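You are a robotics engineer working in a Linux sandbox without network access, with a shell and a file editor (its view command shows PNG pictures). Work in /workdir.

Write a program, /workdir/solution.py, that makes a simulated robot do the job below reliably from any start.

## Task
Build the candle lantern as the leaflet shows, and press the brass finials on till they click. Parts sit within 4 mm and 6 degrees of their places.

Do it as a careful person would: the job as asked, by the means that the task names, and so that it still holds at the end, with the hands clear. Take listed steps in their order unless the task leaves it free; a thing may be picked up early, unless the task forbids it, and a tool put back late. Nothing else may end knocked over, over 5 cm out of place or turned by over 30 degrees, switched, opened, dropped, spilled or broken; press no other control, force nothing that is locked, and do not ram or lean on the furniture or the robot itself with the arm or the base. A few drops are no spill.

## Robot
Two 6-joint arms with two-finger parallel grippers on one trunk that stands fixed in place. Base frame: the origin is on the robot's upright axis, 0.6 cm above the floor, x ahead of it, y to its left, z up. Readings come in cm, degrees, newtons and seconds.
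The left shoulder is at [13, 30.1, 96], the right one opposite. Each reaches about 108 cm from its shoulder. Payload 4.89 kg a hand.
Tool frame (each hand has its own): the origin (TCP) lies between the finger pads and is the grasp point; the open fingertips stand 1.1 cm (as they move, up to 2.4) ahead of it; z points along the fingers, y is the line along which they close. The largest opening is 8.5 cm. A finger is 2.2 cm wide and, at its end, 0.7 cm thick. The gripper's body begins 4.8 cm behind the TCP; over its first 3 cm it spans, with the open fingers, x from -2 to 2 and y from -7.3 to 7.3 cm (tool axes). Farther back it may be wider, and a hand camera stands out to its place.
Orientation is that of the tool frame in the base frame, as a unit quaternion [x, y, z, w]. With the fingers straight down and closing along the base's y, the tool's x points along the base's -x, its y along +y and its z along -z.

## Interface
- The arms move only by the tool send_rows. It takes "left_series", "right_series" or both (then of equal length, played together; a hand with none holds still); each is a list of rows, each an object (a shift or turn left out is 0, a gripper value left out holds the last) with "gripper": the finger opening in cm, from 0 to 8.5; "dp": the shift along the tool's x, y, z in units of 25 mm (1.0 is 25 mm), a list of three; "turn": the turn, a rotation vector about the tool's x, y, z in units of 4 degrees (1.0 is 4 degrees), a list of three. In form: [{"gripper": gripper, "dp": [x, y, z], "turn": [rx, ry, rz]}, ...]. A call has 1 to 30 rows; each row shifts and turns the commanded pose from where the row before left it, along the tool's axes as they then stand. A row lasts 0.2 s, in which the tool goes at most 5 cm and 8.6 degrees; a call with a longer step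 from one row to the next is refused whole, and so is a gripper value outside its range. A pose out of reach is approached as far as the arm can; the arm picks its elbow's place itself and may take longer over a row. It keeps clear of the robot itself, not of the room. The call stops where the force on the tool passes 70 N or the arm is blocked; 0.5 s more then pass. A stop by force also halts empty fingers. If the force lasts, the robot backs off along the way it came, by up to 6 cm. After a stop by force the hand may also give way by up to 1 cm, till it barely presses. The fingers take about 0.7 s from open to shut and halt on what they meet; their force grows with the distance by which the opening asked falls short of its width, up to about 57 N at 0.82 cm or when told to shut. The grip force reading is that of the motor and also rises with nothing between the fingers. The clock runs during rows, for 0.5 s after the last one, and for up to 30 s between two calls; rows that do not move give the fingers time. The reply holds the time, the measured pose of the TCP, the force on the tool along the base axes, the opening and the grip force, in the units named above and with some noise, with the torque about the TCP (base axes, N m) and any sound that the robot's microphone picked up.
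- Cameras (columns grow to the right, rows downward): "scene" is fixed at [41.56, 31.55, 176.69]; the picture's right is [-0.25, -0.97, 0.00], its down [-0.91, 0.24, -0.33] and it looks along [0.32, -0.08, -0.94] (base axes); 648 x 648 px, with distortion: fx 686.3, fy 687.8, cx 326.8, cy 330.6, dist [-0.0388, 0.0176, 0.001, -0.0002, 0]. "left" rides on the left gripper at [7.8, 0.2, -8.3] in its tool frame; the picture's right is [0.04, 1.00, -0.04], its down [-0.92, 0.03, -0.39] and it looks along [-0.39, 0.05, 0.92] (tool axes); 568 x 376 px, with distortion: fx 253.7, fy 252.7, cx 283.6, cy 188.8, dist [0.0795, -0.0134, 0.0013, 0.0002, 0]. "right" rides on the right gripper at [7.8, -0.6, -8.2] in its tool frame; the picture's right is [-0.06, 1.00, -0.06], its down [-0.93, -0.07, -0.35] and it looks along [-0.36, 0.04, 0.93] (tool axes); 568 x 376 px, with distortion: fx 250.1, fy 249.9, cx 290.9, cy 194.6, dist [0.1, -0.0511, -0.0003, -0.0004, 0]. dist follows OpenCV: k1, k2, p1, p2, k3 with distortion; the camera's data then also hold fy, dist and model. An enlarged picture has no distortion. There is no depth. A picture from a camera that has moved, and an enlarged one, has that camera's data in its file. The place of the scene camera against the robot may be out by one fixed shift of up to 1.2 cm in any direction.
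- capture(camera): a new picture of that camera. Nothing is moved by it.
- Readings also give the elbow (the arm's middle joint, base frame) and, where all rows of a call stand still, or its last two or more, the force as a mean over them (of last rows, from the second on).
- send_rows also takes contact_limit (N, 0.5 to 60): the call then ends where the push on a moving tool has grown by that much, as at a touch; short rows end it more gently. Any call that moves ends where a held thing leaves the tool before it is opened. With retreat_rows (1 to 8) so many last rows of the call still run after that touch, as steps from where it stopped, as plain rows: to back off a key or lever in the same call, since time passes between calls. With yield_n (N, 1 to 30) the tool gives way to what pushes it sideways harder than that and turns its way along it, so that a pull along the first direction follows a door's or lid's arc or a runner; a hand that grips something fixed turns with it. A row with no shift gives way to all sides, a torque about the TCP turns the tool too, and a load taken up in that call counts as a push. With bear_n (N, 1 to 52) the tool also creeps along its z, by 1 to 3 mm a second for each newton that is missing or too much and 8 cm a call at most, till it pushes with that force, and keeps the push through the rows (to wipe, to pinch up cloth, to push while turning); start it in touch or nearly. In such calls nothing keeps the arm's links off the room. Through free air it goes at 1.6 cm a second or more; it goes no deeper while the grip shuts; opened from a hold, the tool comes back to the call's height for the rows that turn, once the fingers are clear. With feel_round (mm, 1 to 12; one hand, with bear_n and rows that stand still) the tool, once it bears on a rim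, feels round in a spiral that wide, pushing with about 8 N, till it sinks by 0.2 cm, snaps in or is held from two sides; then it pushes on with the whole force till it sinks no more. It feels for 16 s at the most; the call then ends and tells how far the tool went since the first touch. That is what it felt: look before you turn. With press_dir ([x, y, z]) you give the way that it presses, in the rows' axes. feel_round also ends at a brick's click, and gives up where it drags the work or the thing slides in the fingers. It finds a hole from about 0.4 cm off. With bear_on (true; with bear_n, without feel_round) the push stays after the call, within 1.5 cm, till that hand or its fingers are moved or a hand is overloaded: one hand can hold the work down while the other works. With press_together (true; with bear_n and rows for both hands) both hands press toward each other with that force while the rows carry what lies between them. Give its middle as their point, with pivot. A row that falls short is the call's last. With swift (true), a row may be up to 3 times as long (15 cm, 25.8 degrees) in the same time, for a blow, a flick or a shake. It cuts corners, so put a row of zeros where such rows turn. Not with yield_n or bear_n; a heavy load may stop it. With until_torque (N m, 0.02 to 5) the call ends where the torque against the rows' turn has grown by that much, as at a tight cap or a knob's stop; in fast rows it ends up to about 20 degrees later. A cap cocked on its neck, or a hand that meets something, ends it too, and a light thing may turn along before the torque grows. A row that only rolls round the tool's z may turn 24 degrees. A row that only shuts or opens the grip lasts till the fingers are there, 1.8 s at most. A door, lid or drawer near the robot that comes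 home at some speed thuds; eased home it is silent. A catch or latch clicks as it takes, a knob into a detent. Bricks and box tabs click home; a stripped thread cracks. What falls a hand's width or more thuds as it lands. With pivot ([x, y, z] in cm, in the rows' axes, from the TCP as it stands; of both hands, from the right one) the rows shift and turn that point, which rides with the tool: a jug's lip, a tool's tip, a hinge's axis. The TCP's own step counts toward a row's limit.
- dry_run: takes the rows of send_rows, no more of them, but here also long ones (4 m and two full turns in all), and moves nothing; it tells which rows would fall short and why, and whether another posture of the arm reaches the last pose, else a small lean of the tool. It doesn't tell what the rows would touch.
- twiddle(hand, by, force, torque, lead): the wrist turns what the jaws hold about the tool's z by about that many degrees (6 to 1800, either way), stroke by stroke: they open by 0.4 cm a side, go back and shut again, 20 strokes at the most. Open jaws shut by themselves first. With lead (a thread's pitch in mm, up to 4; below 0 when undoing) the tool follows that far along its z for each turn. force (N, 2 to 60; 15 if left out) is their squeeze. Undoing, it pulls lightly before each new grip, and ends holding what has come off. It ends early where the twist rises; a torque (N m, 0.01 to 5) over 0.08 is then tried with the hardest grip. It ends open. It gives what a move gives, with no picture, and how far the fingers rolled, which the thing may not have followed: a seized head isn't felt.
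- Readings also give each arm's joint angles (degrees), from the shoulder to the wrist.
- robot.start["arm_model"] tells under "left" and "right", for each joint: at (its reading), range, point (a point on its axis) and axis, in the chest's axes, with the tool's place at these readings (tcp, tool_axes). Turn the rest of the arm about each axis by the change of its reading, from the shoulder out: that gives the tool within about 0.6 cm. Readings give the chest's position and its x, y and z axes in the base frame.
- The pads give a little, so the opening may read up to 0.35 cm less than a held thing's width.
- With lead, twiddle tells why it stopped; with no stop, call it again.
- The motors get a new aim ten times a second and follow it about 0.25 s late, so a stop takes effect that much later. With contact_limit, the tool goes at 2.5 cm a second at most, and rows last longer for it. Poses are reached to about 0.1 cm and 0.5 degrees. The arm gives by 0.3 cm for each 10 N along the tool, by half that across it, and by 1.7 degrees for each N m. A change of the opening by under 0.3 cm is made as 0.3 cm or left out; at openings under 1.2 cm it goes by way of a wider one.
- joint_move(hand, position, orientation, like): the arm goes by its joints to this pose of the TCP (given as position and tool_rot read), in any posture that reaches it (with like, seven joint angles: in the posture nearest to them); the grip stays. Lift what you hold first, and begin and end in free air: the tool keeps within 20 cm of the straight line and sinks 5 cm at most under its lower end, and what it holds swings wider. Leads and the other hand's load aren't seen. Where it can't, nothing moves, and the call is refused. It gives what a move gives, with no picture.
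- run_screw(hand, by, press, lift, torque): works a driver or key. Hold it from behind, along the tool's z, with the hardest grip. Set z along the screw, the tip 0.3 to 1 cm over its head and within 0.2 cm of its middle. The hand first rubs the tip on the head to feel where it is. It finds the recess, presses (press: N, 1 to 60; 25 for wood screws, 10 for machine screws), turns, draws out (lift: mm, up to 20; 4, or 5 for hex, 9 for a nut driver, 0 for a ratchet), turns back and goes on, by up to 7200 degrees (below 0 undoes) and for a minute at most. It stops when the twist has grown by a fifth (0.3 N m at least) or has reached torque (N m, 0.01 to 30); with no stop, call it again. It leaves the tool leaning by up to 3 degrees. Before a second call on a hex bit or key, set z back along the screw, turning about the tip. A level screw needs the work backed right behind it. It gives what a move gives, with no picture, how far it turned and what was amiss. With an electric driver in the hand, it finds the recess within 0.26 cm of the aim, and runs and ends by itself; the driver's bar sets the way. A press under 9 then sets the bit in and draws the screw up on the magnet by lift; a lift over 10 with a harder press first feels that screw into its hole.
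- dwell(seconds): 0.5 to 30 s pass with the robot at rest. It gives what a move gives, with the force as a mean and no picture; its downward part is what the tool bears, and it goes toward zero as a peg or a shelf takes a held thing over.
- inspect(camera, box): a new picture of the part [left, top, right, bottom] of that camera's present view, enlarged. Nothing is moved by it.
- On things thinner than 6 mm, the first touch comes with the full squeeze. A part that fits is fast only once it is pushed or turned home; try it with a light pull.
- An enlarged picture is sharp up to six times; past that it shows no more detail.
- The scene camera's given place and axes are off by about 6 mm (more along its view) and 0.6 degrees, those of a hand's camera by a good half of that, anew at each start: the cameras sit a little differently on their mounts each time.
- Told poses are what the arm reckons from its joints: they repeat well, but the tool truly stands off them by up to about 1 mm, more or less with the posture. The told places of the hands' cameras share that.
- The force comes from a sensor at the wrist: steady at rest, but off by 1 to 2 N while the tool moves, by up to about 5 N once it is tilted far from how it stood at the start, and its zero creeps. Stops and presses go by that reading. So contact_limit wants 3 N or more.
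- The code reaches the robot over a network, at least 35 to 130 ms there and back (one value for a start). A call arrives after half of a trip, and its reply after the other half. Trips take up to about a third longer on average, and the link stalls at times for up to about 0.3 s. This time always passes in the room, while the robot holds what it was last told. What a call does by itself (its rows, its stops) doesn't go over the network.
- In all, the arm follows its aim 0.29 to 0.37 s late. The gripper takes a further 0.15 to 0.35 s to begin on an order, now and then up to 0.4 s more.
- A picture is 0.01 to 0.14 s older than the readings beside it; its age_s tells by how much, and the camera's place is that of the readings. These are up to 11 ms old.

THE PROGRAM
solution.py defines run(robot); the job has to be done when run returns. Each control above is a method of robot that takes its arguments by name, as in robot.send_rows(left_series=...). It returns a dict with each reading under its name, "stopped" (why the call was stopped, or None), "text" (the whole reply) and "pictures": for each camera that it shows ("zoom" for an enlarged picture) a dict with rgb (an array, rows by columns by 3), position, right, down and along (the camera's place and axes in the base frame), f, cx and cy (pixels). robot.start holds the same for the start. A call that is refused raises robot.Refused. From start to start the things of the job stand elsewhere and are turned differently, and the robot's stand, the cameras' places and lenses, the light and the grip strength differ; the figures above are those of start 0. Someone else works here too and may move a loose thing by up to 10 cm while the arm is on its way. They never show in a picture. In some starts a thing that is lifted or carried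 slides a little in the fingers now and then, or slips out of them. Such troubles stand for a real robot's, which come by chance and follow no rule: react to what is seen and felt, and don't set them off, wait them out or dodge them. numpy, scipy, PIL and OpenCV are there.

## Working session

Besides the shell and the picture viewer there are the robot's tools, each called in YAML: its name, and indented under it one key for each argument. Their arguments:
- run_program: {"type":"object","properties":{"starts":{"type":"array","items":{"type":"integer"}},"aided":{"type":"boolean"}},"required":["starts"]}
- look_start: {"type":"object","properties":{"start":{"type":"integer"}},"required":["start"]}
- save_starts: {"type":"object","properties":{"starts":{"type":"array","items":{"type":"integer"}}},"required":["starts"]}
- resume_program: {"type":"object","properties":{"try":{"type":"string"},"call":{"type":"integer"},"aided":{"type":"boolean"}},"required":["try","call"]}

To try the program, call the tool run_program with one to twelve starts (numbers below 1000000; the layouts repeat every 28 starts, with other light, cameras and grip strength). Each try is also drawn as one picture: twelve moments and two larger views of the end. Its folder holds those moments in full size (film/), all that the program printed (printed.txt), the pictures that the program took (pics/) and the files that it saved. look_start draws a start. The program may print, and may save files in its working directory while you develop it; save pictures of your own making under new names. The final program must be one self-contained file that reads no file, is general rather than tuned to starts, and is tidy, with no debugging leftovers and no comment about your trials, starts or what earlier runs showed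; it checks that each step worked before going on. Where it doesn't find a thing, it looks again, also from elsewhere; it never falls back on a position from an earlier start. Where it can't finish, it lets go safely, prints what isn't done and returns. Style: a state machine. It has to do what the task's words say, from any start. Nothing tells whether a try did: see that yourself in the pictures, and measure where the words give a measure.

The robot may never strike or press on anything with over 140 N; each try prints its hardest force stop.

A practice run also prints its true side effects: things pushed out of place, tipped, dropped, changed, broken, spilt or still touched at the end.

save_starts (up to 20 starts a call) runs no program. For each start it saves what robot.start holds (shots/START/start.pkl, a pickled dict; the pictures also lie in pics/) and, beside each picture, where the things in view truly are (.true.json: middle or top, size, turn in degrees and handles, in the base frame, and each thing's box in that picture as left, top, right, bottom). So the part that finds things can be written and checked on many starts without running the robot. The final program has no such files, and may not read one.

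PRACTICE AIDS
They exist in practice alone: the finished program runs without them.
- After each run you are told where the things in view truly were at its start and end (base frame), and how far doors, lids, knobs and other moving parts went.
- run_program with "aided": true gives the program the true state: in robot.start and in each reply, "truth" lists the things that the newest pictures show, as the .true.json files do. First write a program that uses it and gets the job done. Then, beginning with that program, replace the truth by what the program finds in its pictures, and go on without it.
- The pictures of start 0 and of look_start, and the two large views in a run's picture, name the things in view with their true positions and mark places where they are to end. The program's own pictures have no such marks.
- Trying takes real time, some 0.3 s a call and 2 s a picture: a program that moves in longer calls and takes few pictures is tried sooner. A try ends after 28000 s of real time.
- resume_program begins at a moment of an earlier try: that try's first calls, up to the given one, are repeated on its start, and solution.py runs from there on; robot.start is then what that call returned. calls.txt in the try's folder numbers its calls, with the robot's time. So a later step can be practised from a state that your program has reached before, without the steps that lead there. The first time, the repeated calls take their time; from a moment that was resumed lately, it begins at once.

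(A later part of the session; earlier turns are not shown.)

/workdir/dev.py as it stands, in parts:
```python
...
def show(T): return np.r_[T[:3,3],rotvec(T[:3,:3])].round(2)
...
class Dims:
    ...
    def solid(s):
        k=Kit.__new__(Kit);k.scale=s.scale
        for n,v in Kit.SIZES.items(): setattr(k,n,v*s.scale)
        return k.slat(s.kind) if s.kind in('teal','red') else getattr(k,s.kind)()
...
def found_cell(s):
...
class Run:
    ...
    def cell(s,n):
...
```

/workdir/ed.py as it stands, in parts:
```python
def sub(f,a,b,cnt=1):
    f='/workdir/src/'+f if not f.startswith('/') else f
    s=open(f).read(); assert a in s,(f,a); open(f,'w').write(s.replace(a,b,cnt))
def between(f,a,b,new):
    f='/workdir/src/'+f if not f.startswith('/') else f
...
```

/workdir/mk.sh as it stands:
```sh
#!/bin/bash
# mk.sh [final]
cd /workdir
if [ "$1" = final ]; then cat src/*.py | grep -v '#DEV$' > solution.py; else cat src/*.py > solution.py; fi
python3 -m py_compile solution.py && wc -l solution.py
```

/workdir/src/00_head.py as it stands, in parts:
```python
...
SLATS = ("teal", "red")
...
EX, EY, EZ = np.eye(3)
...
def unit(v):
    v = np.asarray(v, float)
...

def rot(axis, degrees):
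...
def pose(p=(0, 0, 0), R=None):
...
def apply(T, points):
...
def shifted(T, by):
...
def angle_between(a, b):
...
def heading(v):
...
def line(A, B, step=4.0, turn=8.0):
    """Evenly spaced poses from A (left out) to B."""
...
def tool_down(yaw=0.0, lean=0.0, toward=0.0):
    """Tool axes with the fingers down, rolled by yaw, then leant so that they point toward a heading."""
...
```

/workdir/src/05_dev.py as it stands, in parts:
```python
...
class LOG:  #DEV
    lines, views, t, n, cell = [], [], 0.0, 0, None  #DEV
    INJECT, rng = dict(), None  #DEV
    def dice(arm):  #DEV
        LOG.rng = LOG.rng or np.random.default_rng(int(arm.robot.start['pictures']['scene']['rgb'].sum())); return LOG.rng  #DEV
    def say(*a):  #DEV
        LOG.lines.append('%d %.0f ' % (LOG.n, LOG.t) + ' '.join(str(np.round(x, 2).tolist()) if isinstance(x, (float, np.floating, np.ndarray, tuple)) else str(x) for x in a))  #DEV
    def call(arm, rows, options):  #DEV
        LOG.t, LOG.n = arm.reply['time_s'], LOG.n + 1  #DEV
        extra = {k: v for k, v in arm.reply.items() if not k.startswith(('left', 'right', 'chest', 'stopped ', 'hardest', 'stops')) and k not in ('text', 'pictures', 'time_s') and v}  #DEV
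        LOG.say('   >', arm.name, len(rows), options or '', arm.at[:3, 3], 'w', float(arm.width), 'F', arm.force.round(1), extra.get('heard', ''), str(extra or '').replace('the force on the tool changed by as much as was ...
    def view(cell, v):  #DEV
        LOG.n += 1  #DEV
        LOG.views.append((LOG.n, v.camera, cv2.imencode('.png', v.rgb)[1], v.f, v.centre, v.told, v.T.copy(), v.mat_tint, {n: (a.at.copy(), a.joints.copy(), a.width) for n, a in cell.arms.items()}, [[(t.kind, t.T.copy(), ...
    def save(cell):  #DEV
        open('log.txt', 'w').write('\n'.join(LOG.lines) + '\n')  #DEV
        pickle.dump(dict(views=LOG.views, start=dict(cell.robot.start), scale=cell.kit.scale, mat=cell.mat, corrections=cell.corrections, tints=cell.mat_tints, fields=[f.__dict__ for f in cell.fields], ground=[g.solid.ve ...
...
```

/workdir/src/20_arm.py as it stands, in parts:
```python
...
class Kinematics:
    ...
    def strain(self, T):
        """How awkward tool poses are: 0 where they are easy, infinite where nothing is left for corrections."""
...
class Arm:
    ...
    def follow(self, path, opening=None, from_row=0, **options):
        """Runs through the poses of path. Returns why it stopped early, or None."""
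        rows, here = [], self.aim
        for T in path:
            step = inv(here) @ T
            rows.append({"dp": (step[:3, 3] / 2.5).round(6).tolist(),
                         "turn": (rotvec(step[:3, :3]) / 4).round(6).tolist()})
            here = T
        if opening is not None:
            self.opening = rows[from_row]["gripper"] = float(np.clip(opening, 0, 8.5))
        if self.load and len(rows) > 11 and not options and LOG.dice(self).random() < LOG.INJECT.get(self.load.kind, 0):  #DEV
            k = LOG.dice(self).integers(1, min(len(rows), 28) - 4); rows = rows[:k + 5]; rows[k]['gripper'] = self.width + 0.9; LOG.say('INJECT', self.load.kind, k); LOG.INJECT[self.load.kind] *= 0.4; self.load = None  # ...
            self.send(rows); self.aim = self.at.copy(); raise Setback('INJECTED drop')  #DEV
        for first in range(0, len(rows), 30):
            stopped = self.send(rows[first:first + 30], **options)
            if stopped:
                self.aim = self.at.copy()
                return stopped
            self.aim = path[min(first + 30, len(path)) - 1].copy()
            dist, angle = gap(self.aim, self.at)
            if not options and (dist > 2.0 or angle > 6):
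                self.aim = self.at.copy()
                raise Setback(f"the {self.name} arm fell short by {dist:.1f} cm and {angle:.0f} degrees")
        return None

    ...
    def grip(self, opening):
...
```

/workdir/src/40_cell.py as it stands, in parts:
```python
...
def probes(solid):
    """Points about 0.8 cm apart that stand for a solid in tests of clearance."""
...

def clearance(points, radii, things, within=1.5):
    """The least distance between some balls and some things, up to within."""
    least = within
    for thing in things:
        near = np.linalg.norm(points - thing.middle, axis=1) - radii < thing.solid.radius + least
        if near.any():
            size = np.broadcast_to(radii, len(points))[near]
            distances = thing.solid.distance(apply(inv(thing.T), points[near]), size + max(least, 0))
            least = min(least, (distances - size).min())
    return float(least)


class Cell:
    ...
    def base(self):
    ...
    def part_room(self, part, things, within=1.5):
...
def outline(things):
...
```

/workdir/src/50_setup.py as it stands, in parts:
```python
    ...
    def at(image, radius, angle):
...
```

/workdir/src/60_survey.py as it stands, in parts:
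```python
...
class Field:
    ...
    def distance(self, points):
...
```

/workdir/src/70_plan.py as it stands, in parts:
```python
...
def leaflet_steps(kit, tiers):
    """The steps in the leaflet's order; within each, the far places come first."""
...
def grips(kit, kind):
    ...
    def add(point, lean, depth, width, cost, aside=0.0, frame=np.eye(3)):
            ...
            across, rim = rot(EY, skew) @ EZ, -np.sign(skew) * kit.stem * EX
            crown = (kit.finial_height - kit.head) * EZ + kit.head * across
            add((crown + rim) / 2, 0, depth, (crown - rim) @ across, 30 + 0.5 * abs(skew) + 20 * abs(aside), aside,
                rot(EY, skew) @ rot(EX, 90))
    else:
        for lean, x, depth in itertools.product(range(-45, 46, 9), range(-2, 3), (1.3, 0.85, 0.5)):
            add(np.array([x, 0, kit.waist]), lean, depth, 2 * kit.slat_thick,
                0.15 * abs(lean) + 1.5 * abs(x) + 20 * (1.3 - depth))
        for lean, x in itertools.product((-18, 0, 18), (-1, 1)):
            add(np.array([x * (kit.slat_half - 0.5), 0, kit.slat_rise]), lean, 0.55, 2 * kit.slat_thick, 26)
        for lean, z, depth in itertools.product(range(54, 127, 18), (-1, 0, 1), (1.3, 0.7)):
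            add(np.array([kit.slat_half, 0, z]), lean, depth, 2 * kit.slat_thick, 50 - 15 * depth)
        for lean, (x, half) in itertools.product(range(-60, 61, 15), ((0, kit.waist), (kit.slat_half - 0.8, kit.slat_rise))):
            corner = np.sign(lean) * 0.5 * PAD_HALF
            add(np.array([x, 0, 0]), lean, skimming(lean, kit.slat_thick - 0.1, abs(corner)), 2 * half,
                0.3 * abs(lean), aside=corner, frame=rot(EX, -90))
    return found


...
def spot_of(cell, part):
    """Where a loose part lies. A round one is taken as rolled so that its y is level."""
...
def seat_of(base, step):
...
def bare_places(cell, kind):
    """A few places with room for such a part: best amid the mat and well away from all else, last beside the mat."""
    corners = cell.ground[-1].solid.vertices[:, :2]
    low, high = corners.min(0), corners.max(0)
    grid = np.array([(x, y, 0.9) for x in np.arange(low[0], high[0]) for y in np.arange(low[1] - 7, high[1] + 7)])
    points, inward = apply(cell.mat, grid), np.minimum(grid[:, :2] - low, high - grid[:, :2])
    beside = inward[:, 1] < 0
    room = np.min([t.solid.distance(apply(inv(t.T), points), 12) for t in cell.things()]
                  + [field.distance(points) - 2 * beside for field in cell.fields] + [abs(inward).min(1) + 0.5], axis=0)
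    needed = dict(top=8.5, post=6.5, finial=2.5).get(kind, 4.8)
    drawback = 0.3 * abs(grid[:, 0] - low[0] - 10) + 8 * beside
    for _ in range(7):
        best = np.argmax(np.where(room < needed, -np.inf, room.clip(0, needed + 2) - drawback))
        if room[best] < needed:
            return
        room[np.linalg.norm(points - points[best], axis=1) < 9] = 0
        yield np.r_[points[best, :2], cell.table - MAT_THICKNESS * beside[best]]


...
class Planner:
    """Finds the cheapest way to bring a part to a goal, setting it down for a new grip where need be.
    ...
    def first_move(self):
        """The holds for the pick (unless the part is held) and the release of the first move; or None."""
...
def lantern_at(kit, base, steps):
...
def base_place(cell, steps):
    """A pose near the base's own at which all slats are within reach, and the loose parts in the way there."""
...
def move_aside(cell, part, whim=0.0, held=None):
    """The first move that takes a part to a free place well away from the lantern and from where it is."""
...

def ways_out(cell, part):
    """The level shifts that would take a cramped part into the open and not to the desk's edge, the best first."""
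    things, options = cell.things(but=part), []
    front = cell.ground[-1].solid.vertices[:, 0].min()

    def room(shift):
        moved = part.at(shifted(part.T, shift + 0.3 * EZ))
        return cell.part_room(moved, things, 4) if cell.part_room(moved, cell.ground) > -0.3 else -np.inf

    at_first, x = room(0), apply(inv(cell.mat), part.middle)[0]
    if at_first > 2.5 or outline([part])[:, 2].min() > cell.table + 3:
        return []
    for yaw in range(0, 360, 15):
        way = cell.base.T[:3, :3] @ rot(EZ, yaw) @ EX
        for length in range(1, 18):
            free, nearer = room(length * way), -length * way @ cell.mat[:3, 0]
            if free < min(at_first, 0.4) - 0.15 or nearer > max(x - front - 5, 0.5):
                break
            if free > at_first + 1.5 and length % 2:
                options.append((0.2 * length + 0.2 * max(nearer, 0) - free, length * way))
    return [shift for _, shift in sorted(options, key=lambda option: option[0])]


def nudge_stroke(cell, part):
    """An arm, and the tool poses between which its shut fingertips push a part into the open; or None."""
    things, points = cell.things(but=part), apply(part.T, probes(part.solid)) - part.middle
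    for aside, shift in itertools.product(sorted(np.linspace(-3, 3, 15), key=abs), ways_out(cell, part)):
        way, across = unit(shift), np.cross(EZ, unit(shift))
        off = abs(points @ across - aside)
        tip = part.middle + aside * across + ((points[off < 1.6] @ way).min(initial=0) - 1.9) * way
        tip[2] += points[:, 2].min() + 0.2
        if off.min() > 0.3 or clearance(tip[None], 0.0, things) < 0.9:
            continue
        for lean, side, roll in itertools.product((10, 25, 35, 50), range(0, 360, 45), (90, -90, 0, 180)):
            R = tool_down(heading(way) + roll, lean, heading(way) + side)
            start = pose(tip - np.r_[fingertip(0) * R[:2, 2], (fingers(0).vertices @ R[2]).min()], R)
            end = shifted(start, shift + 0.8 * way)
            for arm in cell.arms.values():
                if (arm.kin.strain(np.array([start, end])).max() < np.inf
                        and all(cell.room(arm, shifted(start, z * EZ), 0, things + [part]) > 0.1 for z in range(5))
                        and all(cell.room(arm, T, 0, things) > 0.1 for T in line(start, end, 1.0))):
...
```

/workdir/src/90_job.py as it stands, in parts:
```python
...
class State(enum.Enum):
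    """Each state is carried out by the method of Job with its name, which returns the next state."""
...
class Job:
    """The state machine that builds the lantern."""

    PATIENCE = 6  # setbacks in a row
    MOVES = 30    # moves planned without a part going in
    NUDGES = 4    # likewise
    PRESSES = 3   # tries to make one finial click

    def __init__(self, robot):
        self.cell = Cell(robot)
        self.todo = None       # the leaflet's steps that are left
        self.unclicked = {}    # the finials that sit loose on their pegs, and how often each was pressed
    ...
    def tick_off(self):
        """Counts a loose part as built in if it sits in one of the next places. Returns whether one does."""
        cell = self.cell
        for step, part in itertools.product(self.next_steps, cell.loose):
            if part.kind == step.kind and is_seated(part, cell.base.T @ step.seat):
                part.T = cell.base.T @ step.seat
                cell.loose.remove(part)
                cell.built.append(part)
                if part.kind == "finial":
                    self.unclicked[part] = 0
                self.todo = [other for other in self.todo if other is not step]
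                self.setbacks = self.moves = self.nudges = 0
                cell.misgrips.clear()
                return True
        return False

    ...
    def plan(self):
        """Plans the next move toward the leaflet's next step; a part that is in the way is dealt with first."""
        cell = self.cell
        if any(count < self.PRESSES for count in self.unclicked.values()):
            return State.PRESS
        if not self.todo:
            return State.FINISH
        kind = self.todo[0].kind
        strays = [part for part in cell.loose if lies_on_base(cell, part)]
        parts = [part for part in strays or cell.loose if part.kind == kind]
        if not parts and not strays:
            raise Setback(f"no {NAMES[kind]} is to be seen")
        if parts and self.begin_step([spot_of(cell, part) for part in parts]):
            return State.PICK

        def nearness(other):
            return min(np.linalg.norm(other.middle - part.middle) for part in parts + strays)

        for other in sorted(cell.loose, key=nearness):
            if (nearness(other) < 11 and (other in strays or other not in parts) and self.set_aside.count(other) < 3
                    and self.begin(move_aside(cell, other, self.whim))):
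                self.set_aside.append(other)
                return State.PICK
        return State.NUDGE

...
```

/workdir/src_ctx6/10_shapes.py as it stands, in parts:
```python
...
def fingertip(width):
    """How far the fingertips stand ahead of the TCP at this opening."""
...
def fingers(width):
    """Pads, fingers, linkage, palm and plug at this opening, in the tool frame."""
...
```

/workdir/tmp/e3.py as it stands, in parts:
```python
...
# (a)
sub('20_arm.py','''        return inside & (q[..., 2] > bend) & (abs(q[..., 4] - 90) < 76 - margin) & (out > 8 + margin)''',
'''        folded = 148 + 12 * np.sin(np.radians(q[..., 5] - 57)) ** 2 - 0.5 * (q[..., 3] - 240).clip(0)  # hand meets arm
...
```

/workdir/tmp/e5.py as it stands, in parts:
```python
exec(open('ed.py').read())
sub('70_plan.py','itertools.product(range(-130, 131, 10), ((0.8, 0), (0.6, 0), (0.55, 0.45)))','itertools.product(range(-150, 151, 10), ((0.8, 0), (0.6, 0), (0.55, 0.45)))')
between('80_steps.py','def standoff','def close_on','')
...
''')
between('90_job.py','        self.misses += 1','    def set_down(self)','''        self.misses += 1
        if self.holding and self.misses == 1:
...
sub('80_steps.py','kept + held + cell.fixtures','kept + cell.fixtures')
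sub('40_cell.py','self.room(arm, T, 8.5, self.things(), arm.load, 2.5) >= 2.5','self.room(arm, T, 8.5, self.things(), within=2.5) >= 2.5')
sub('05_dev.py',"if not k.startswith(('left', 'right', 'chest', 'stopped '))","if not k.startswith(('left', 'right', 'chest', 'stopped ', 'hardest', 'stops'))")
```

```bash
cd /workdir && cp -r src src_ctx7 && cat > tmp/e.py <<'E'
exec(open('ed.py').read())
sub('70_plan.py', '''        for lean, x in itertools.product((-18, 0, 18), (-1, 1)):
            add(np.array([x * (kit.slat_half - 0.5), 0, kit.slat_rise]), lean, 0.55, 2 * kit.slat_thick, 26)
''', '''        for lean, x, (out, depth) in itertools.product(range(-36, 37, 18), (-1, 1), ((-0.5, 0.55), (0.3, 1.5))):
            add(np.array([x * (kit.slat_half + out), 0, kit.slat_rise]), lean, depth, 2 * kit.slat_thick, 36 + 20 * out)
''')
between('70_plan.py', '''

def ways_out(cell, part):''', None, '''
def ways_out(cell, part):
    """The level shifts that would take a cramped part more into the open and not to the desk's edge, the best first."""
    things, options = cell.things(but=part), []
    front = cell.ground[-1].solid.vertices[:, 0].min()

    def room(shift):
        """The least and the mean room around the part if it is shifted so."""
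        moved = part.at(shifted(part.T, shift + 0.3 * EZ))
        least = cell.part_room(moved, things) if cell.part_room(moved, cell.ground) > -0.3 else -np.inf
        return least, distances(apply(moved.T, probes(part.solid)), things, 4).mean()

    (least_now, mean_now), x = room(0), apply(inv(cell.mat), part.middle)[0]
    if outline([part])[:, 2].min() > cell.table + 3:
        return []
    along = heading(part.T[:3, 0 if part.kind in SLATS else 2])
    for yaw in [along, along + 180, *(heading(cell.base.T[:3, 0]) + np.arange(0, 360, 15))]:
        way = rot(EZ, yaw) @ EX
        for length in range(1, 18):
            (least, mean), nearer = room(length * way), -length * way @ cell.mat[:3, 0]
            if least < min(least_now, 0.4) - 0.2 or nearer > max(x - front - 5, 0.5):
                break
            if mean > mean_now + 0.25 and length % 2 and length > 1:
                options.append((0.2 * length + 0.2 * max(nearer, 0) - 2 * mean, length * way))
    return [shift for _, shift in sorted(options, key=lambda option: option[0])]


def nudge_stroke(cell, part):
    """An arm, and the tool poses between which its shut fingertips push a part more into the open; or None."""
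    things, points = cell.things(but=part), apply(part.T, probes(part.solid)) - part.middle
    levels = [z for z in points[:, 2].min() + (0.2, 1.7) if z < 0]
    for aside, shift, z in itertools.product(sorted(np.linspace(-3, 3, 15), key=abs), ways_out(cell, part), levels):
        way, across = unit(shift), np.cross(EZ, unit(shift))
        off = abs(points @ across - aside)
        tip = part.middle + aside * across + ((points[off < 1.6] @ way).min(initial=0) - 1.9) * way + z * EZ
        track = np.linspace(tip, tip + shift, 20)
        if off.min() > 0.3 or min([clearance(track, 0.7, things)] + [f.distance(track).min() for f in cell.fields]) < 0:
            continue
        for lean, side, roll in itertools.product((10, 25, 35, 50), range(0, 360, 45), (90, -90, 0, 180)):
            R = tool_down(heading(way) + roll, lean, heading(way) + side)
            start = pose(tip - np.r_[fingertip(0) * R[:2, 2], (fingers(0).vertices @ R[2]).min()], R)
            end = shifted(start, shift + 0.8 * way)
            for arm in cell.arms.values():
                if (arm.kin.strain(np.array([start, end])).max() < np.inf
                        and all(cell.room(arm, T, 0, things) > 0.1 for T in line(start, end, 1.0)[::-1])
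                        and all(cell.room(arm, shifted(start, z * EZ), 0, things + [part]) > 0.1 for z in range(5))):
                    return arm, start, end
    return None
''')
sub('70_plan.py', '''    room = np.min([t.solid.distance(apply(inv(t.T), points), 12) for t in cell.things()]
                  + [field.distance(points) - 2 * beside for field in cell.fields] + [abs(inward).min(1) + 0.5], axis=0)
''', '''    room = np.min([distances(points, cell.things(), 12), abs(inward).min(1) + 0.5]
                  + [field.distance(points) - 2 * beside for field in cell.fields], axis=0)
''')
sub('40_cell.py', '''def clearance(points, radii, things, within=1.5):''', '''def distances(points, things, within):
    """Each point's distance from the nearest of the things, up to within."""
    return np.min([t.solid.distance(apply(inv(t.T), points), within) for t in things], axis=0).clip(None, within)


def clearance(points, radii, things, within=1.5):''')
sub('90_job.py','PATIENCE = 6 ','PATIENCE = 8 ')
E
python3 tmp/e.py && ./mk.sh && cat > tmp/comb.py <<'E'
from dev import *
# slats leaning on neighbours in the comb
rng=np.random.default_rng(int(sys.argv[1]))
for s in map(int,sys.argv[2:]):
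  for rep in range(3):
    c,tiers=found_cell(s);k=c.kit;steps=leaflet_steps(k,tiers)
    T,_=base_place(c,steps);c.built[0].T=T
    c.built+=lantern_at(k,T,steps[:5]);c.loose=[t for t in c.loose if t.kind not in('post','candle')]
    up=[t for t in c.loose if t.kind in SLATS and abs(t.T[2,2])>.98]
    pairs=[(a,b) for a in up for b in up if a is not b and np.linalg.norm(a.middle-b.middle)<4 and a.kind!=b.kind]
    if not pairs: continue
    p,n=pairs[rng.integers(len(pairs))]
    y=unit((p.middle-n.middle)*(1,1,0));y=n.T[:3,1]*np.sign(n.T[:3,1]@y);x=np.cross(y,EZ)
    lean=rng.choice([16,21,35,48]);off=rng.uniform(-1.4,1.4)
    R=np.c_[x,y,EZ]@rot(EX,lean);v=p.solid.vertices@R.T
    p.T=pose(n.middle+off*x+(k.slat_thick-(v@y).min())*y,R);p.T[2,3]=c.table-v[:,2].min()
    st=[q for q in steps if q.kind==p.kind][0]
    out=[]
    for it in range(4):
        t0=time.time();P=Planner(c,p.kind,[spot_of(c,p)],[seat_of(c.base.T,st)]);m=P.first_move()
        if m: out.append(('way',len(P.way),show(m[0].grip.T)[[0,2,4]].tolist()));break
        m=move_aside(c,n)
        if m: out.append(('aside',show(m[0].grip.T)[[0,2,4]].tolist()));break
        t1=time.time();q=nudge_stroke(c,p)
        out.append(('nudge',q and (q[0].name,round(angle_between(q[1][:3,2],-EZ)),(np.c_[x,y].T@(q[2]-q[1])[:3,3]).round(1).tolist()),round(time.time()-t1)))
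        if not q: break
        d=(q[2]-q[1])[:3,3];p.T=shifted(p.T,d-0.8*unit(d))
    print(s,apply(inv(c.mat),n.middle)[:2].round(),round(y@c.mat[:3,0]),lean,round(off,1),out,flush=True)
E
(./py tmp/comb.py 1 0 2 3 4 5 > tmp/o1.txt 2>&1 & ./py tmp/comb.py 2 6 7 8 10 11 > tmp/o2.txt 2>&1; wait); cat tmp/o1.txt tmp/o2.txt; nproc
```

```text
2649 solution.py
Still running in the background as job /tmp/bash_jobs.1000/1a9a035c62c4 (pid 10674).
```

```bash
cd /workdir && cat tmp/o1.txt tmp/o2.txt; nproc
```

```text
0 [  3. -28.] -1 35 1.3 [('nudge', ('right', 10, [-13.8, 0.1]), 0), ('aside', [-0.5, 2.36, 153.0])]
0 [  3. -28.] 1 16 1.3 [('way', 4, [4.23, 2.99, 162.0])]
0 [  6. -28.] -1 21 -0.2 [('nudge', ('left', 35, [-11.8, 0.0]), 1), ('way', 4, [-0.36, 2.27, -144.0])]
2 [  3. -30.] 1 48 -0.3 [('nudge', ('right', 10, [13.8, 0.0]), 1), ('aside', [0.64, 2.35, -144.0])]
2 [ -4. -30.] 1 35 -1.3 [('way', 4, [-4.73, 3.15, 180.0])]
2 [ -0. -30.] -1 48 0.1 [('aside', [-4.5, 4.01, 162.0])]
3 [ -0. -28.] -1 21 0.8 [('nudge', ('left', 35, [-9.8, 0.0]), 19), ('way', 2, [-0.14, 3.07, -153.0])]
3 [ -0. -28.] 1 21 -0.1 [('aside', [3.7, 3.98, 180.0])]
3 [-8. 26.] -1 16 -0.3 [('nudge', ('left', 35, [13.8, -0.0]), 1), ('way', 2, [-0.23, 2.16, -135.0])]
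4 [ -7. -30.] -1 16 -0.7 [('nudge', ('left', 35, [-9.8, -0.0]), 1), ('way', 2, [0.64, 2.34, -144.0])]
6 [-10. -28.] 1 21 -0.6 [('nudge', ('left', 10, [13.8, 0.0]), 36), ('way', 2, [-0.17, 2.46, 171.0])]
6 [  3. -28.] -1 48 -1.1 [('nudge', ('right', 10, [-11.8, -0.0]), 0), ('aside', [-0.5, 2.35, 153.0])]
6 [ -0. -28.] -1 35 0.6 [('aside', [-3.68, 3.97, 180.0])]
7 [  6. -30.] -1 16 -1.2 [('nudge', ('left', 10, [13.8, -0.1]), 24), ('way', 2, [-0.14, 3.14, -153.0])]
7 [  6. -30.] -1 21 0.4 [('nudge', ('left', 25, [13.8, -0.1]), 1), ('aside', [-0.5, 2.43, 153.0])]
7 [  4. -31.] 1 35 -1.0 [('aside', [-3.91, 4.09, 180.0])]
8 [ -4. -28.] 1 21 0.5 [('aside', [4.49, 4.0, -162.0])]
8 [ -4. -28.] 1 21 0.4 [('aside', [4.49, 4.0, -162.0])]
8 [ -4. -28.] 1 48 0.5 [('aside', [0.0, 3.35, 180.0])]
10 [  6. -28.] -1 21 -0.9 [('aside', [-3.64, 3.95, 180.0])]
10 [  6. -28.] -1 21 0.0 [('aside', [-3.64, 3.95, 180.0])]
2
```

```bash
cd /workdir && kill -- -$(cat /tmp/bash_jobs.1000/1a9a035c62c4/pid); tail -n 3 tmp/o1.txt tmp/o2.txt; cat > tmp/e.py <<'E'
exec(open('ed.py').read())
between('70_plan.py', '''    along = heading(part.T[:3, 0 if''', None, '''    along = heading(part.T[:3, 0 if part.kind in SLATS else 2])
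    for yaw in [along, along + 180, *(heading(cell.base.T[:3, 0]) + np.arange(0, 360, 15))]:
        way, costs = rot(EZ, yaw) @ EX, {}
        for length in range(1, 18):
            (least, mean), nearer = room(length * way), -length * way @ cell.mat[:3, 0]
            if least < min(least_now, 0.4) - 0.2 or nearer > max(x - front - 5, 0.5):
                break
            if mean > mean_now + 0.2 and length > 1:
                costs[length] = 0.2 * length + 0.2 * max(nearer, 0) - 2 * mean
        if costs:
            options += [(costs[length], length * way) for length in {min(costs), min(costs, key=costs.get)}]
    return [shift for _, shift in sorted(options, key=lambda option: option[0])]


def pushes(cell, part):
    """Yields a point behind a part, as near its middle as can be, and the shift for a fingertip from there."""
    things, points = cell.things(but=part), apply(part.T, probes(part.solid)) - part.middle
    levels = [z for z in points[:, 2].min() + (0.2, 1.7) if z < 0.3]
    for aside, shift, z in itertools.product(sorted(np.linspace(-3, 3, 15), key=abs), ways_out(cell, part), levels):
        way, across = unit(shift), np.cross(EZ, unit(shift))
        off = abs(points @ across - aside)
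        tip = part.middle + aside * across + ((points[off < 1.6] @ way).min(initial=0) - 1.9) * way + z * EZ
        track = np.linspace(tip, tip + shift + 0.8 * way, 30)
        if (off.min() < 0.3 and clearance(track, 0.7, things) > 0
                and all(field.distance(track).min() > 0.1 for field in cell.fields)):
            yield tip, track[-1] - tip


def nudge_stroke(cell, part):
    """An arm, and the tool poses between which its shut fingertips push a part more into the open; or None."""
    things = cell.things(but=part)
    for tip, shift in itertools.islice(pushes(cell, part), 60):
        for lean, side, roll in itertools.product((10, 25, 35, 50), range(0, 360, 45), (90, -90, 0, 180)):
            R = tool_down(heading(shift) + roll, lean, heading(shift) + side)
            start = pose(tip - np.r_[fingertip(0) * R[:2, 2], (fingers(0).vertices @ R[2]).min()], R)
            end = shifted(start, shift)
            for arm in cell.arms.values():
                if (arm.kin.strain(np.array([start, end])).max() < np.inf
                        and all(cell.room(arm, T, 0, things, within=0.2) > 0.1 for T in line(start, end, 1.0)[::-1])
                        and all(cell.room(arm, shifted(start, z * EZ), 0, things + [part]) > 0.1 for z in range(5))):
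                    return arm, start, end
    return None
''')
E
python3 tmp/e.py && ./mk.sh && (timeout 500 ./py tmp/comb.py 1 0 2 3 4 5 > tmp/o1.txt 2>&1 & timeout 500 ./py tmp/comb.py 2 6 7 8 10 11 > tmp/o2.txt 2>&1; wait); cat tmp/o1.txt tmp/o2.txt
```

```text
==> tmp/o1.txt <==
3 [ -0. -28.] 1 21 -0.1 [('aside', [3.7, 3.98, 180.0])]
3 [-8. 26.] -1 16 -0.3 [('nudge', ('left', 35, [13.8, -0.0]), 1), ('way', 2, [-0.23, 2.16, -135.0])]
4 [ -7. -30.] -1 16 -0.7 [('nudge', ('left', 35, [-9.8, -0.0]), 1), ('way', 2, [0.64, 2.34, -144.0])]

==> tmp/o2.txt <==
11 [ -3. -28.] 1 21 1.2 [('way', 4, [4.23, 2.99, 162.0])]
11 [  3. -28.] 1 21 0.5 [('aside', [4.27, 3.89, -162.0])]
11 [ -0. -28.] -1 16 -1.1 [('way', 4, [-3.98, 2.86, -144.0])]
2658 solution.py
0 [  3. -28.] -1 35 1.3 [('nudge', ('right', 10, [10.8, -0.0]), 0), ('aside', [-0.5, 2.36, 153.0])]
0 [  3. -28.] 1 16 1.3 [('way', 4, [4.23, 2.99, 162.0])]
0 [  6. -28.] -1 21 -0.2 [('nudge', ('left', 35, [-12.8, 0.0]), 1), ('way', 4, [-2.5, 2.36, 153.0])]
2 [  3. -30.] 1 48 -0.3 [('nudge', ('right', 10, [-12.8, 0.0]), 0), ('aside', [0.64, 2.35, -144.0])]
2 [ -4. -30.] 1 35 -1.3 [('way', 4, [-4.73, 3.15, 180.0])]
2 [ -0. -30.] -1 48 0.1 [('aside', [-4.5, 4.01, 162.0])]
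3 [ -0. -28.] -1 21 0.8 [('nudge', ('right', 35, [-13.8, 0.0]), 1), ('way', 2, [-0.14, 3.07, -153.0])]
3 [ -0. -28.] 1 21 -0.1 [('aside', [3.7, 3.98, 180.0])]
3 [-8. 26.] -1 16 -0.3 [('nudge', ('left', 35, [12.8, -0.0]), 1), ('way', 2, [-0.23, 2.16, -135.0])]
4 [ -7. -30.] -1 16 -0.7 [('nudge', ('left', 35, [-10.8, -0.0]), 1), ('way', 2, [0.91, 2.7, -144.0])]
4 [ -0. -30.] 1 48 -0.6 [('nudge', ('right', 10, [-12.8, 0.0]), 0), ('aside', [-0.5, 2.43, 153.0])]
4 [ -7. -30.] 1 21 1.3 [('way', 4, [4.71, 3.14, 180.0])]
5 [ -7. -28.] 1 48 0.6 [('aside', [-4.28, 3.89, 162.0])]
5 [ -0. -28.] 1 35 -0.6 [('nudge', ('right', 10, [-12.8, 0.0]), 1), ('way', 2, [-0.42, 3.19, -162.0])]
5 [ -7. -28.] 1 16 1.3 [('way', 4, [4.23, 2.99, 162.0])]
6 [-10. -28.] 1 21 -0.6 [('nudge', ('right', 50, [-2.8, 0.0]), 5), ('way', 4, [-3.68, 3.97, 180.0])]
6 [  3. -28.] -1 48 -1.1 [('nudge', ('right', 10, [-11.8, -0.0]), 0), ('aside', [-0.5, 2.35, 153.0])]
6 [ -0. -28.] -1 35 0.6 [('aside', [-3.68, 3.97, 180.0])]
7 [  6. -30.] -1 16 -1.2 [('nudge', ('left', 10, [14.8, -0.1]), 6), ('way', 2, [-0.14, 3.14, -153.0])]
7 [  6. -30.] -1 21 0.4 [('nudge', ('left', 25, [12.8, -0.0]), 1), ('aside', [-0.5, 2.43, 153.0])]
7 [  4. -31.] 1 35 -1.0 [('aside', [-3.91, 4.09, 180.0])]
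8 [ -4. -28.] 1 21 0.5 [('aside', [4.49, 4.0, -162.0])]
8 [ -4. -28.] 1 21 0.4 [('aside', [4.49, 4.0, -162.0])]
8 [ -4. -28.] 1 48 0.5 [('aside', [0.0, 3.35, 180.0])]
10 [  6. -28.] -1 21 -0.9 [('aside', [-3.64, 3.95, 180.0])]
10 [  6. -28.] -1 21 0.0 [('aside', [-3.64, 3.95, 180.0])]
10 [  3. -26.] 1 48 0.8 [('nudge', ('right', 10, [11.8, -0.0]), 1), ('aside', [-2.34, 2.41, 162.0])]
11 [ -3. -28.] 1 21 1.2 [('way', 4, [4.23, 2.99, 162.0])]
11 [  3. -28.] 1 21 0.5 [('aside', [4.27, 3.89, -162.0])]
11 [ -0. -28.] -1 16 -1.1 [('way', 4, [-3.98, 2.86, -144.0])]
```

```bash
cd /workdir && cat mk.sh && cat > tmp/e.py <<'E'
exec(open('ed.py').read())
sub('05_dev.py', "    INJECT, rng = dict(), None  #DEV", "    INJECT, rng, DECAY, LATEST, STOP = dict(), None, 0.4, 28, None  #DEV")
sub('20_arm.py', "k = LOG.dice(self).integers(1, min(len(rows), 28) - 4)", "k = LOG.dice(self).integers(0, min(len(rows), LOG.LATEST) - 4)")
sub('20_arm.py', "LOG.INJECT[self.load.kind] *= 0.4", "LOG.INJECT[self.load.kind] *= LOG.DECAY; LOG.fresh = False")
sub('20_arm.py', "if self.load and len(rows) > 11 and not options and LOG.dice", "if self.load and len(rows) > 11 and not options and LOG.fresh and LOG.dice")
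sub('05_dev.py', "lines, views, t, n, cell = [], [], 0.0, 0, None", "lines, views, t, n, cell, fresh = [], [], 0.0, 0, None, True")
sub('90_job.py', "                cell.misgrips.clear()\n", "                cell.misgrips.clear()\n                LOG.fresh = True  #DEV\n")
sub('90_job.py', "        kind = self.todo[0].kind\n        strays", "        kind = self.todo[0].kind\n        if kind == LOG.STOP: return State.FINISH  #DEV\n        strays")
E
python3 tmp/e.py && cat > inj.sh <<'E'
#!/bin/bash
# usage: inj.sh "teal=0.7, red=0.7" DECAY LATEST STOP
./mk.sh && sed -i "s/INJECT, rng, DECAY, LATEST, STOP = dict(), None, 0.4, 28, None/INJECT, rng, DECAY, LATEST, STOP = dict($1), None, $2, $3, '$4'/" solution.py && grep -n "DECAY, LATEST" solution.py
E
chmod +x inj.sh; ./inj.sh "teal=0.8, red=0.7" 0.85 7 top
```

```text
#!/bin/bash
# mk.sh [final]
cd /workdir
if [ "$1" = final ]; then cat src/*.py | grep -v '#DEV$' > solution.py; else cat src/*.py > solution.py; fi
python3 -m py_compile solution.py && wc -l solution.py
2660 solution.py
116:    INJECT, rng, DECAY, LATEST, STOP = dict(teal=0.8, red=0.7), None, 0.85, 7, 'top'  #DEV
```

run_program:
  starts: [56,58,63,97]

```text
start 56: the program ran to its end; ended at 1298 s after 541 calls; force stops 0; side effects: none; picture: runs/030_start56/film.png
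truly, at the start (base frame, cm): grooved post middle [89.4, 44.8, 83.0], turned 87.0 degrees; grooved post middle [89.1, 39.1, 83.0], turned 87.0 degrees; grooved post middle [83.2, 45.1, 83.0], turned 88.0 degrees; grooved post middle [82.9, 39.4, 83.0], turned 174.0 degrees; teal slat middle [72.0, 42.4, 78.6], turned -94.0 degrees; teal slat middle [82.5, -10.1, 78.6], turned 87.0 degrees; teal slat middle [72.8, -11.6, 78.6], turned 87.0 degrees; teal slat middle [88.9, -11.9, 78.6], turned -93.0 degrees; red slat middle [76.9, 42.6, 78.6], turned -93.0 degrees; red slat middle [79.2, -11.4, 78.6], turned 87.0 degrees; red slat middle [76.0, -11.2, 78.6], turned 87.0 degrees; red slat middle [85.7, -11.7, 78.6], turned -93.0 degrees; pillar candle middle [90.4, 30.5, 80.2], turned 78.0 degrees; lantern top middle [72.8, 3.4, 80.9], turned 58.0 degrees; brass finial middle [82.7, 32.3, 77.5], turned 129.0 degrees; brass finial middle [69.6, 21.5, 77.5], turned 83.0 degrees
truly, at the end (base frame, cm): grooved post middle [78.9, 11.9, 83.2], turned -4.0 degrees; grooved post middle [89.4, 21.2, 83.2], turned 87.0 degrees; grooved post middle [79.6, 21.8, 83.2], turned -3.0 degrees; grooved post middle [88.8, 11.4, 83.2], turned 177.0 degrees; teal slat middle [89.0, 16.2, 80.9], turned 87.0 degrees; teal slat middle [83.9, 11.7, 80.9], turned 177.0 degrees; teal slat middle [79.3, 16.9, 80.9], turned -94.0 degrees; teal slat middle [84.5, 21.5, 80.9], turned -4.0 degrees; red slat middle [89.0, 16.2, 85.2], turned 87.0 degrees; red slat middle [83.8, 11.6, 85.2], turned 177.0 degrees; red slat middle [79.2, 16.8, 85.2], turned 86.0 degrees; red slat middle [84.4, 21.4, 85.2], turned -3.0 degrees; pillar candle middle [84.2, 16.5, 82.5], turned 74.0 degrees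; lantern top middle [72.8, 3.8, 80.9], turned 58.0 degrees; brass finial middle [82.9, 32.7, 77.5], turned 64.0 degrees; brass finial middle [70.3, 21.8, 77.5], turned 6.0 degrees
tiers [ 0.023 -0.064]
122 carry: INJECTED drop
173 carry: INJECTED drop
222 carry: INJECTED drop
287 carry: INJECTED drop
362 carry: INJECTED drop
413 carry: INJECTED drop
493 carry: INJECTED drop
Not done: 1 x top not put in, 4 x finial not put in.
t 1298 n 541 cpu 345

start 58: the program ran to its end; ended at 2283 s after 808 calls; force stops 0; side effects: none; picture: runs/030_start58/film.png
truly, at the start (base frame, cm): grooved post middle [96.6, 29.6, 83.5], turned 77.0 degrees; grooved post middle [95.3, 23.8, 83.5], turned 77.0 degrees; grooved post middle [90.3, 31.0, 83.5], turned 77.0 degrees; grooved post middle [88.9, 25.2, 83.5], turned 77.0 degrees; teal slat middle [72.7, -26.2, 79.0], turned -103.0 degrees; teal slat middle [80.0, 30.3, 79.0], turned 77.0 degrees; teal slat middle [82.6, -28.5, 79.0], turned 77.0 degrees; teal slat middle [76.0, -27.0, 79.0], turned -103.0 degrees; red slat middle [83.3, 29.5, 79.0], turned 77.0 degrees; red slat middle [67.6, -27.0, 79.0], turned -99.0 degrees; red slat middle [85.9, -29.2, 79.0], turned -103.0 degrees; red slat middle [79.3, -27.7, 79.0], turned 77.0 degrees; pillar candle middle [85.1, 16.2, 80.6], turned -91.0 degrees; lantern top middle [69.5, -10.9, 81.3], turned 150.0 degrees; brass finial middle [85.8, 36.3, 77.7], turned 97.0 degrees; brass finial middle [73.2, 3.4, 77.7], turned -178.0 degrees
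truly, at the end (base frame, cm): grooved post middle [82.1, 7.5, 83.7], turned 77.0 degrees; grooved post middle [92.3, 5.2, 83.7], turned 77.0 degrees; grooved post middle [79.8, -2.6, 83.7], turned -13.0 degrees; grooved post middle [90.0, -4.9, 83.7], turned 78.0 degrees; teal slat middle [84.9, -3.7, 81.4], turned -13.0 degrees; teal slat middle [81.3, 29.8, 79.5], turned 77.0 degrees; teal slat middle [81.5, -29.4, 77.9], turned 77.0 degrees; teal slat middle [91.1, 0.2, 81.4], turned 77.0 degrees; red slat middle [83.4, 29.5, 79.0], turned 77.0 degrees; red slat middle [67.6, -27.0, 79.0], turned -99.0 degrees; red slat middle [74.0, 20.6, 79.0], turned 30.0 degrees; red slat middle [79.4, -27.0, 79.0], turned 77.0 degrees; pillar candle middle [86.1, 1.4, 83.0], turned -101.0 degrees; lantern top middle [69.5, -10.9, 81.3], turned 150.0 degrees; brass finial middle [62.5, -26.2, 77.7], turned -104.0 degrees; brass finial middle [73.2, 3.2, 77.8], turned -89.0 degrees
tiers [ 0.046 -0.088]
141 carry: INJECTED drop
199 carry: INJECTED drop
255 carry: INJECTED drop
413 pick: the fingers did not close on the teal slat
469 pick: the fingers did not close on the teal slat
517 pick: the fingers did not close on the teal slat
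572 pick: the fingers did not close on the teal slat
626 pick: the fingers did not close on the teal slat
681 pick: the fingers did not close on the teal slat
743 pick: the fingers did not close on the teal slat
806 pick: the fingers did not close on the teal slat
Not done: 2 x teal slat not put in, 4 x red slat not put in, 1 x top not put in, 4 x finial not put in.
t 2282 n 808 cpu 827

start 63: the program ran to its end; ended at 1016 s after 454 calls; force stops 0; side effects: none; picture: runs/030_start63/film.png
truly, at the start (base frame, cm): grooved post middle [83.3, 61.4, 83.7], turned 94.0 degrees; grooved post middle [83.8, 55.4, 83.7], turned 94.0 degrees; grooved post middle [76.9, 60.9, 83.7], turned 94.0 degrees; grooved post middle [77.3, 54.9, 83.7], turned -84.0 degrees; teal slat middle [81.0, 2.8, 79.2], turned -95.0 degrees; teal slat middle [83.4, 1.7, 79.2], turned 94.0 degrees; teal slat middle [88.2, 0.3, 79.2], turned -84.0 degrees; teal slat middle [70.6, 57.4, 79.2], turned 94.0 degrees; red slat middle [73.3, 1.0, 79.2], turned -86.0 degrees; red slat middle [90.2, 2.2, 79.2], turned -86.0 degrees; red slat middle [76.7, 1.2, 79.2], turned 94.0 degrees; red slat middle [65.1, 57.0, 79.2], turned 95.0 degrees; pillar candle middle [67.0, 64.3, 80.8], turned -174.0 degrees; lantern top middle [69.1, 13.7, 81.5], turned 132.0 degrees; brass finial middle [80.9, 48.6, 77.9], turned -123.0 degrees; brass finial middle [70.4, 39.5, 77.9], turned 62.0 degrees
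truly, at the end (base frame, cm): grooved post middle [76.1, 36.2, 83.9], turned 4.0 degrees; grooved post middle [86.5, 36.9, 83.9], turned 94.0 degrees; grooved post middle [76.9, 25.8, 83.9], turned 4.0 degrees; grooved post middle [87.2, 26.6, 83.9], turned -86.0 degrees; teal slat middle [81.3, 36.6, 81.6], turned 4.0 degrees; teal slat middle [82.0, 26.2, 81.6], turned -176.0 degrees; teal slat middle [76.5, 30.9, 81.6], turned -86.0 degrees; teal slat middle [86.8, 31.7, 81.6], turned -86.0 degrees; red slat middle [86.9, 31.7, 86.1], turned -86.0 degrees; red slat middle [76.5, 31.0, 86.1], turned -85.0 degrees; red slat middle [82.1, 26.2, 86.1], turned -176.0 degrees; red slat middle [81.3, 36.6, 86.1], turned 4.0 degrees; pillar candle middle [81.7, 31.4, 83.2], turned 106.0 degrees; lantern top middle [69.1, 13.7, 81.5], turned 132.0 degrees; brass finial middle [81.0, 48.5, 78.0], turned -34.0 degrees; brass finial middle [70.6, 39.4, 77.9], turned -27.0 degrees
tiers [ 0.036 -0.063]
121 carry: INJECTED drop
187 carry: INJECTED drop
240 carry: INJECTED drop
289 carry: INJECTED drop
342 carry: INJECTED drop
396 carry: INJECTED drop
Not done: 1 x top not put in, 4 x finial not put in.
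t 1016 n 454 cpu 291

start 97: the program ran to its end; ended at 1715 s after 730 calls; force stops 0; side effects: none; picture: runs/030_start97/film.png
truly, at the start (base frame, cm): grooved post middle [96.4, 25.0, 83.7], turned 77.0 degrees; grooved post middle [95.0, 19.3, 83.7], turned 77.0 degrees; grooved post middle [90.2, 26.4, 83.7], turned 77.0 degrees; grooved post middle [88.9, 20.7, 83.7], turned 77.0 degrees; teal slat middle [72.6, -29.5, 79.3], turned -103.0 degrees; teal slat middle [79.1, -31.0, 79.3], turned 77.0 degrees; teal slat middle [69.4, -28.7, 79.3], turned 77.0 degrees; teal slat middle [78.5, 25.9, 79.3], turned -104.0 degrees; red slat middle [82.3, -31.7, 79.3], turned 77.0 degrees; red slat middle [75.8, -31.6, 79.3], turned 73.0 degrees; red slat middle [85.6, -32.5, 79.3], turned -103.0 degrees; red slat middle [81.8, 24.1, 79.3], turned -108.0 degrees; pillar candle middle [72.7, 27.7, 80.8], turned 130.0 degrees; lantern top middle [69.2, -14.9, 81.6], turned 92.0 degrees; brass finial middle [94.4, 30.3, 78.1], turned -152.0 degrees; brass finial middle [75.3, 4.2, 78.1], turned 139.0 degrees
truly, at the end (base frame, cm): grooved post middle [82.2, 3.4, 83.9], turned 78.0 degrees; grooved post middle [92.1, 1.2, 83.9], turned 77.0 degrees; grooved post middle [79.9, -6.5, 83.9], turned -12.0 degrees; grooved post middle [89.8, -8.7, 83.9], turned 77.0 degrees; teal slat middle [90.9, -3.7, 81.6], turned 77.0 degrees; teal slat middle [81.1, -1.5, 81.6], turned 77.0 degrees; teal slat middle [84.9, -7.7, 81.6], turned 167.0 degrees; teal slat middle [87.1, 2.3, 81.6], turned 167.0 degrees; red slat middle [90.9, -3.8, 86.0], turned -102.0 degrees; red slat middle [84.9, -7.6, 86.0], turned -13.0 degrees; red slat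 middle [81.0, -1.5, 86.0], turned 77.0 degrees; red slat middle [87.1, 2.3, 86.0], turned 167.0 degrees; pillar candle middle [86.0, -2.7, 83.2], turned 111.0 degrees; lantern top middle [69.2, -14.9, 81.6], turned 92.0 degrees; brass finial middle [94.4, 30.1, 78.1], turned -64.0 degrees; brass finial middle [75.2, 4.1, 78.1], turned -132.0 degrees
tiers [ 0.04  -0.083]
130 carry: INJECTED drop
188 carry: INJECTED drop
247 carry: INJECTED drop
322 carry: INJECTED drop
448 pick: the fingers touched something on their way to the teal slat
528 carry: INJECTED drop
579 carry: INJECTED drop
629 carry: INJECTED drop
680 carry: the part slipped out of the fingers
Not done: 1 x top not put in, 4 x finial not put in.
t 1715 n 730 cpu 424
```

```bash
cd /workdir && awk '$1>=255 && $1<=575' runs/030_start58/log.txt | grep -v "freer\|lantern" | grep "move\|SETBACK\|nudge\|closer\|stock\| 1  \[\|put" | cut -c1-230 | head -70
```

```text
255 609 SETBACK INJECTED drop
276 649 stock 10 [('red', [6.8, -28.9, 3.0], (0.86, 897, 0.75, False))] []
282 691 closer red 3 0.72 [-8.92, 26.73, 2.13, 3.45, 3.91, 89.79]
288 703 closer finial 3 0.96 [-8.32, 35.27, 1.04, 87.57, 21.56, 10.95]
295 723 closer red 3 0.96 [6.81, -29.07, 3.02, -8.32, 7.82, 93.26]
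295 723 move right red None [28.19, 1.8] [18.0, 1.8] [9.0, 63.0, 42.0, 96.0, 117.0, 111.0] [35.0, 61.0, 52.0, 131.0, 91.0, 4.0] [-1.34, 0.0, 2.5, 0.0, 162.0, 0.0]
302 769    > right 1  [86.56, -26.56, 82.08] w 0.6 F [0.2, 0.4, 0.8]  
309 782 put [0.05, 0.0, -0.09] [0.1, 0.41]
310 783    > right 1  [72.76, 19.81, 81.69] w 2.4 F [-0.1, 0.8, 0.7]  
311 785 move left finial None [9.8, 1.8] [10.0, 1.8] [-1.0, 45.0, 78.0, 115.0, 96.0, -35.0] [7.0, 56.0, 56.0, 102.0, 89.0, 7.0] [1.56, 0.0, 1.23, 0.0, -80.0, 0.0]
317 827    > left 1  [75.68, 32.15, 79.37] w 2.07 F [0.4, 1.4, -0.9]  
323 836 put [0.02, -0.04, 0.07] [0.08, 0.4]
324 837    > left 1  [80.86, 18.95, 79.3] w 3.84 F [-0.2, 1.1, 0.4]  
325 839 move left finial None [15.0, 1.8] [0.0, 1.8] [-5.0, 48.0, 79.0, 143.0, 91.0, 93.0] [42.0, 67.0, 37.0, 103.0, 90.0, 12.0] [1.83, 0.0, 1.51, -0.0, -90.0, -0.0]
331 882    > left 1  [85.5, 35.96, 79.74] w 2.07 F [-0.6, 0.3, -1.1]  
337 893 put [0.02, -0.03, 0.06] [0.07, 0.4]
338 895    > left 1  [62.16, -25.95, 79.73] w 3.84 F [-0.5, 0.7, 0.3]  
339 896 move left finial None [10.0, 1.1] [10.0, 1.8] [8.0, 47.0, 79.0, 136.0, 91.0, 8.0] [-3.0, 39.0, 96.0, 145.0, 90.0, -2.0] [1.56, 0.0, 1.78, -0.0, -100.0, -0.0]
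344 936    > left 1  [80.6, 19.02, 79.33] w 2.04 F [-1.4, 0.7, -0.7]  
350 944 put [0.02, 0.03, 0.02] [0.04, 0.12]
351 946    > left 1  [75.0, 31.46, 79.22] w 3.84 F [-0.7, 0.3, 0.2]  
352 947 move left finial None [10.0, 1.8] [10.0, 1.1] [-3.0, 39.0, 96.0, 145.0, 90.0, -2.0] [8.0, 47.0, 79.0, 136.0, 91.0, 8.0] [1.56, 0.0, 1.78, -0.0, -100.0, -0.0]
358 988    > left 1  [75.0, 31.57, 79.38] w 2.04 F [-0.9, 0.6, -1.3]  
364 996 put [-0.0, -0.02, -0.01] [0.02, 0.26]
365 998    > left 1  [80.32, 18.91, 79.27] w 3.12 F [-0.6, 0.5, -0.6]  
366 999 nudge right [82.11, -21.66, 80.68, -17.5, -177.49, 15.53] [79.61, -34.22, 80.68, -17.5, -177.49, 15.53]
392 1090 stock 10 [('teal', [2.1, -31.6, 1.5], (0.92, 678, 0.85, False))] [('teal', (0.43, 900, 0.63, False)), ('teal', (0.31, 1012, 0.69, False)), ('teal', (0.32, 958, 0.68, False)), ('teal', (0.41, 1048, 0.46, False)), ('teal', 
398 1129 closer red 3 0.76 [-8.93, 26.74, 2.12, 3.3, 3.9, 89.76]
405 1150 closer teal 3 0.97 [2.2, -31.7, 1.37, 60.46, 72.46, 56.9]
405 1150 move right teal None [46.35, 1.8] [30.0, 1.8] [-19.0, 45.0, 90.0, 132.0, 44.0, 86.0] [20.0, 46.0, 74.0, 131.0, 62.0, -67.0] [5.71, 1.83, 0.0, -52.38, -90.73, 90.73]
411 1167    > right 1  [79.72, -35.11, 81.27] w 3.6 F [0.0, 1.1, 0.8]  
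412 1168    > right 1  [79.71, -35.11, 81.27] w 6.27 F [0.0, 1.1, 0.8]  
413 1169 SETBACK the fingers did not close on the teal slat
435 1216 stock 11 [] []
441 1257 closer top 3 0.84 [-13.46, -15.63, 1.09, 0.01, 0.12, -17.01]
448 1274 closer red 3 0.79 [-8.91, 26.77, 2.15, 3.34, 4.07, 89.53]
454 1290 closer teal 3 0.9 [-10.93, 26.55, 2.59, 97.71, -98.06, -45.15]
461 1310 closer teal 3 0.96 [2.32, -31.37, 1.32, 63.63, 70.48, 53.72]
461 1310 move right teal None [46.74, 1.8] [30.0, 1.8] [-19.0, 45.0, 92.0, 138.0, 43.0, 92.0] [20.0, 46.0, 74.0, 131.0, 62.0, -67.0] [5.71, 1.83, 0.0, -52.38, -90.73, 90.73]
467 1327    > right 1  [79.56, -34.63, 81.22] w 3.6 F [0.2, 1.4, 0.6]  
468 1329    > right 1  [79.56, -34.63, 81.21] w 6.27 F [0.2, 1.4, 0.4]  
469 1330 SETBACK the fingers did not close on the teal slat
490 1374 stock 11 [] []
496 1414 closer red 3 0.73 [-8.95, 26.74, 2.17, 3.51, 4.0, 89.78]
502 1430 closer teal 3 0.88 [-10.93, 26.56, 2.6, 97.62, -98.0, -45.26]
509 1450 closer teal 3 0.91 [2.26, -31.06, 1.26, 61.76, 72.68, 57.93]
509 1450 move right teal None [47.72, 1.8] [30.0, 1.8] [-19.0, 46.0, 89.0, 131.0, 42.0, 85.0] [20.0, 46.0, 74.0, 131.0, 62.0, -67.0] [5.71, 1.83, 0.0, -52.38, -90.73, 90.73]
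515 1468    > right 1  [79.81, -34.62, 81.14] w 3.6 F [-0.4, -0.2, 1.9]  
516 1469    > right 1  [79.87, -34.56, 81.05] w 6.33 F [-0.4, 0.5, 1.0]  
517 1470 SETBACK the fingers did not close on the teal slat
538 1514 stock 11 [] []
544 1552 closer top 3 0.84 [-13.46, -15.62, 1.06, 0.03, 0.05, -16.98]
551 1569 closer red 3 0.75 [-8.94, 26.76, 2.13, 3.27, 3.78, 89.75]
557 1585 closer teal 3 0.89 [-10.92, 26.56, 2.57, 97.81, -98.13, -45.04]
564 1605 closer teal 3 0.92 [2.3, -30.99, 1.26, 59.94, 74.03, 59.72]
564 1605 move right teal None [47.44, 1.8] [30.0, 1.8] [-19.0, 47.0, 87.0, 128.0, 43.0, 82.0] [29.0, 43.0, 85.0, 158.0, 89.0, -1.0] [5.71, 1.83, 0.0, -52.38, -90.73, 90.73]
570 1621    > right 1  [80.2, -34.62, 81.21] w 3.6 F [-0.8, -1.0, 2.2]  
571 1623    > right 1  [80.19, -34.64, 81.23] w 6.33 F [-0.2, 1.0, 0.3]  
572 1624 SETBACK the fingers did not close on the teal slat
```

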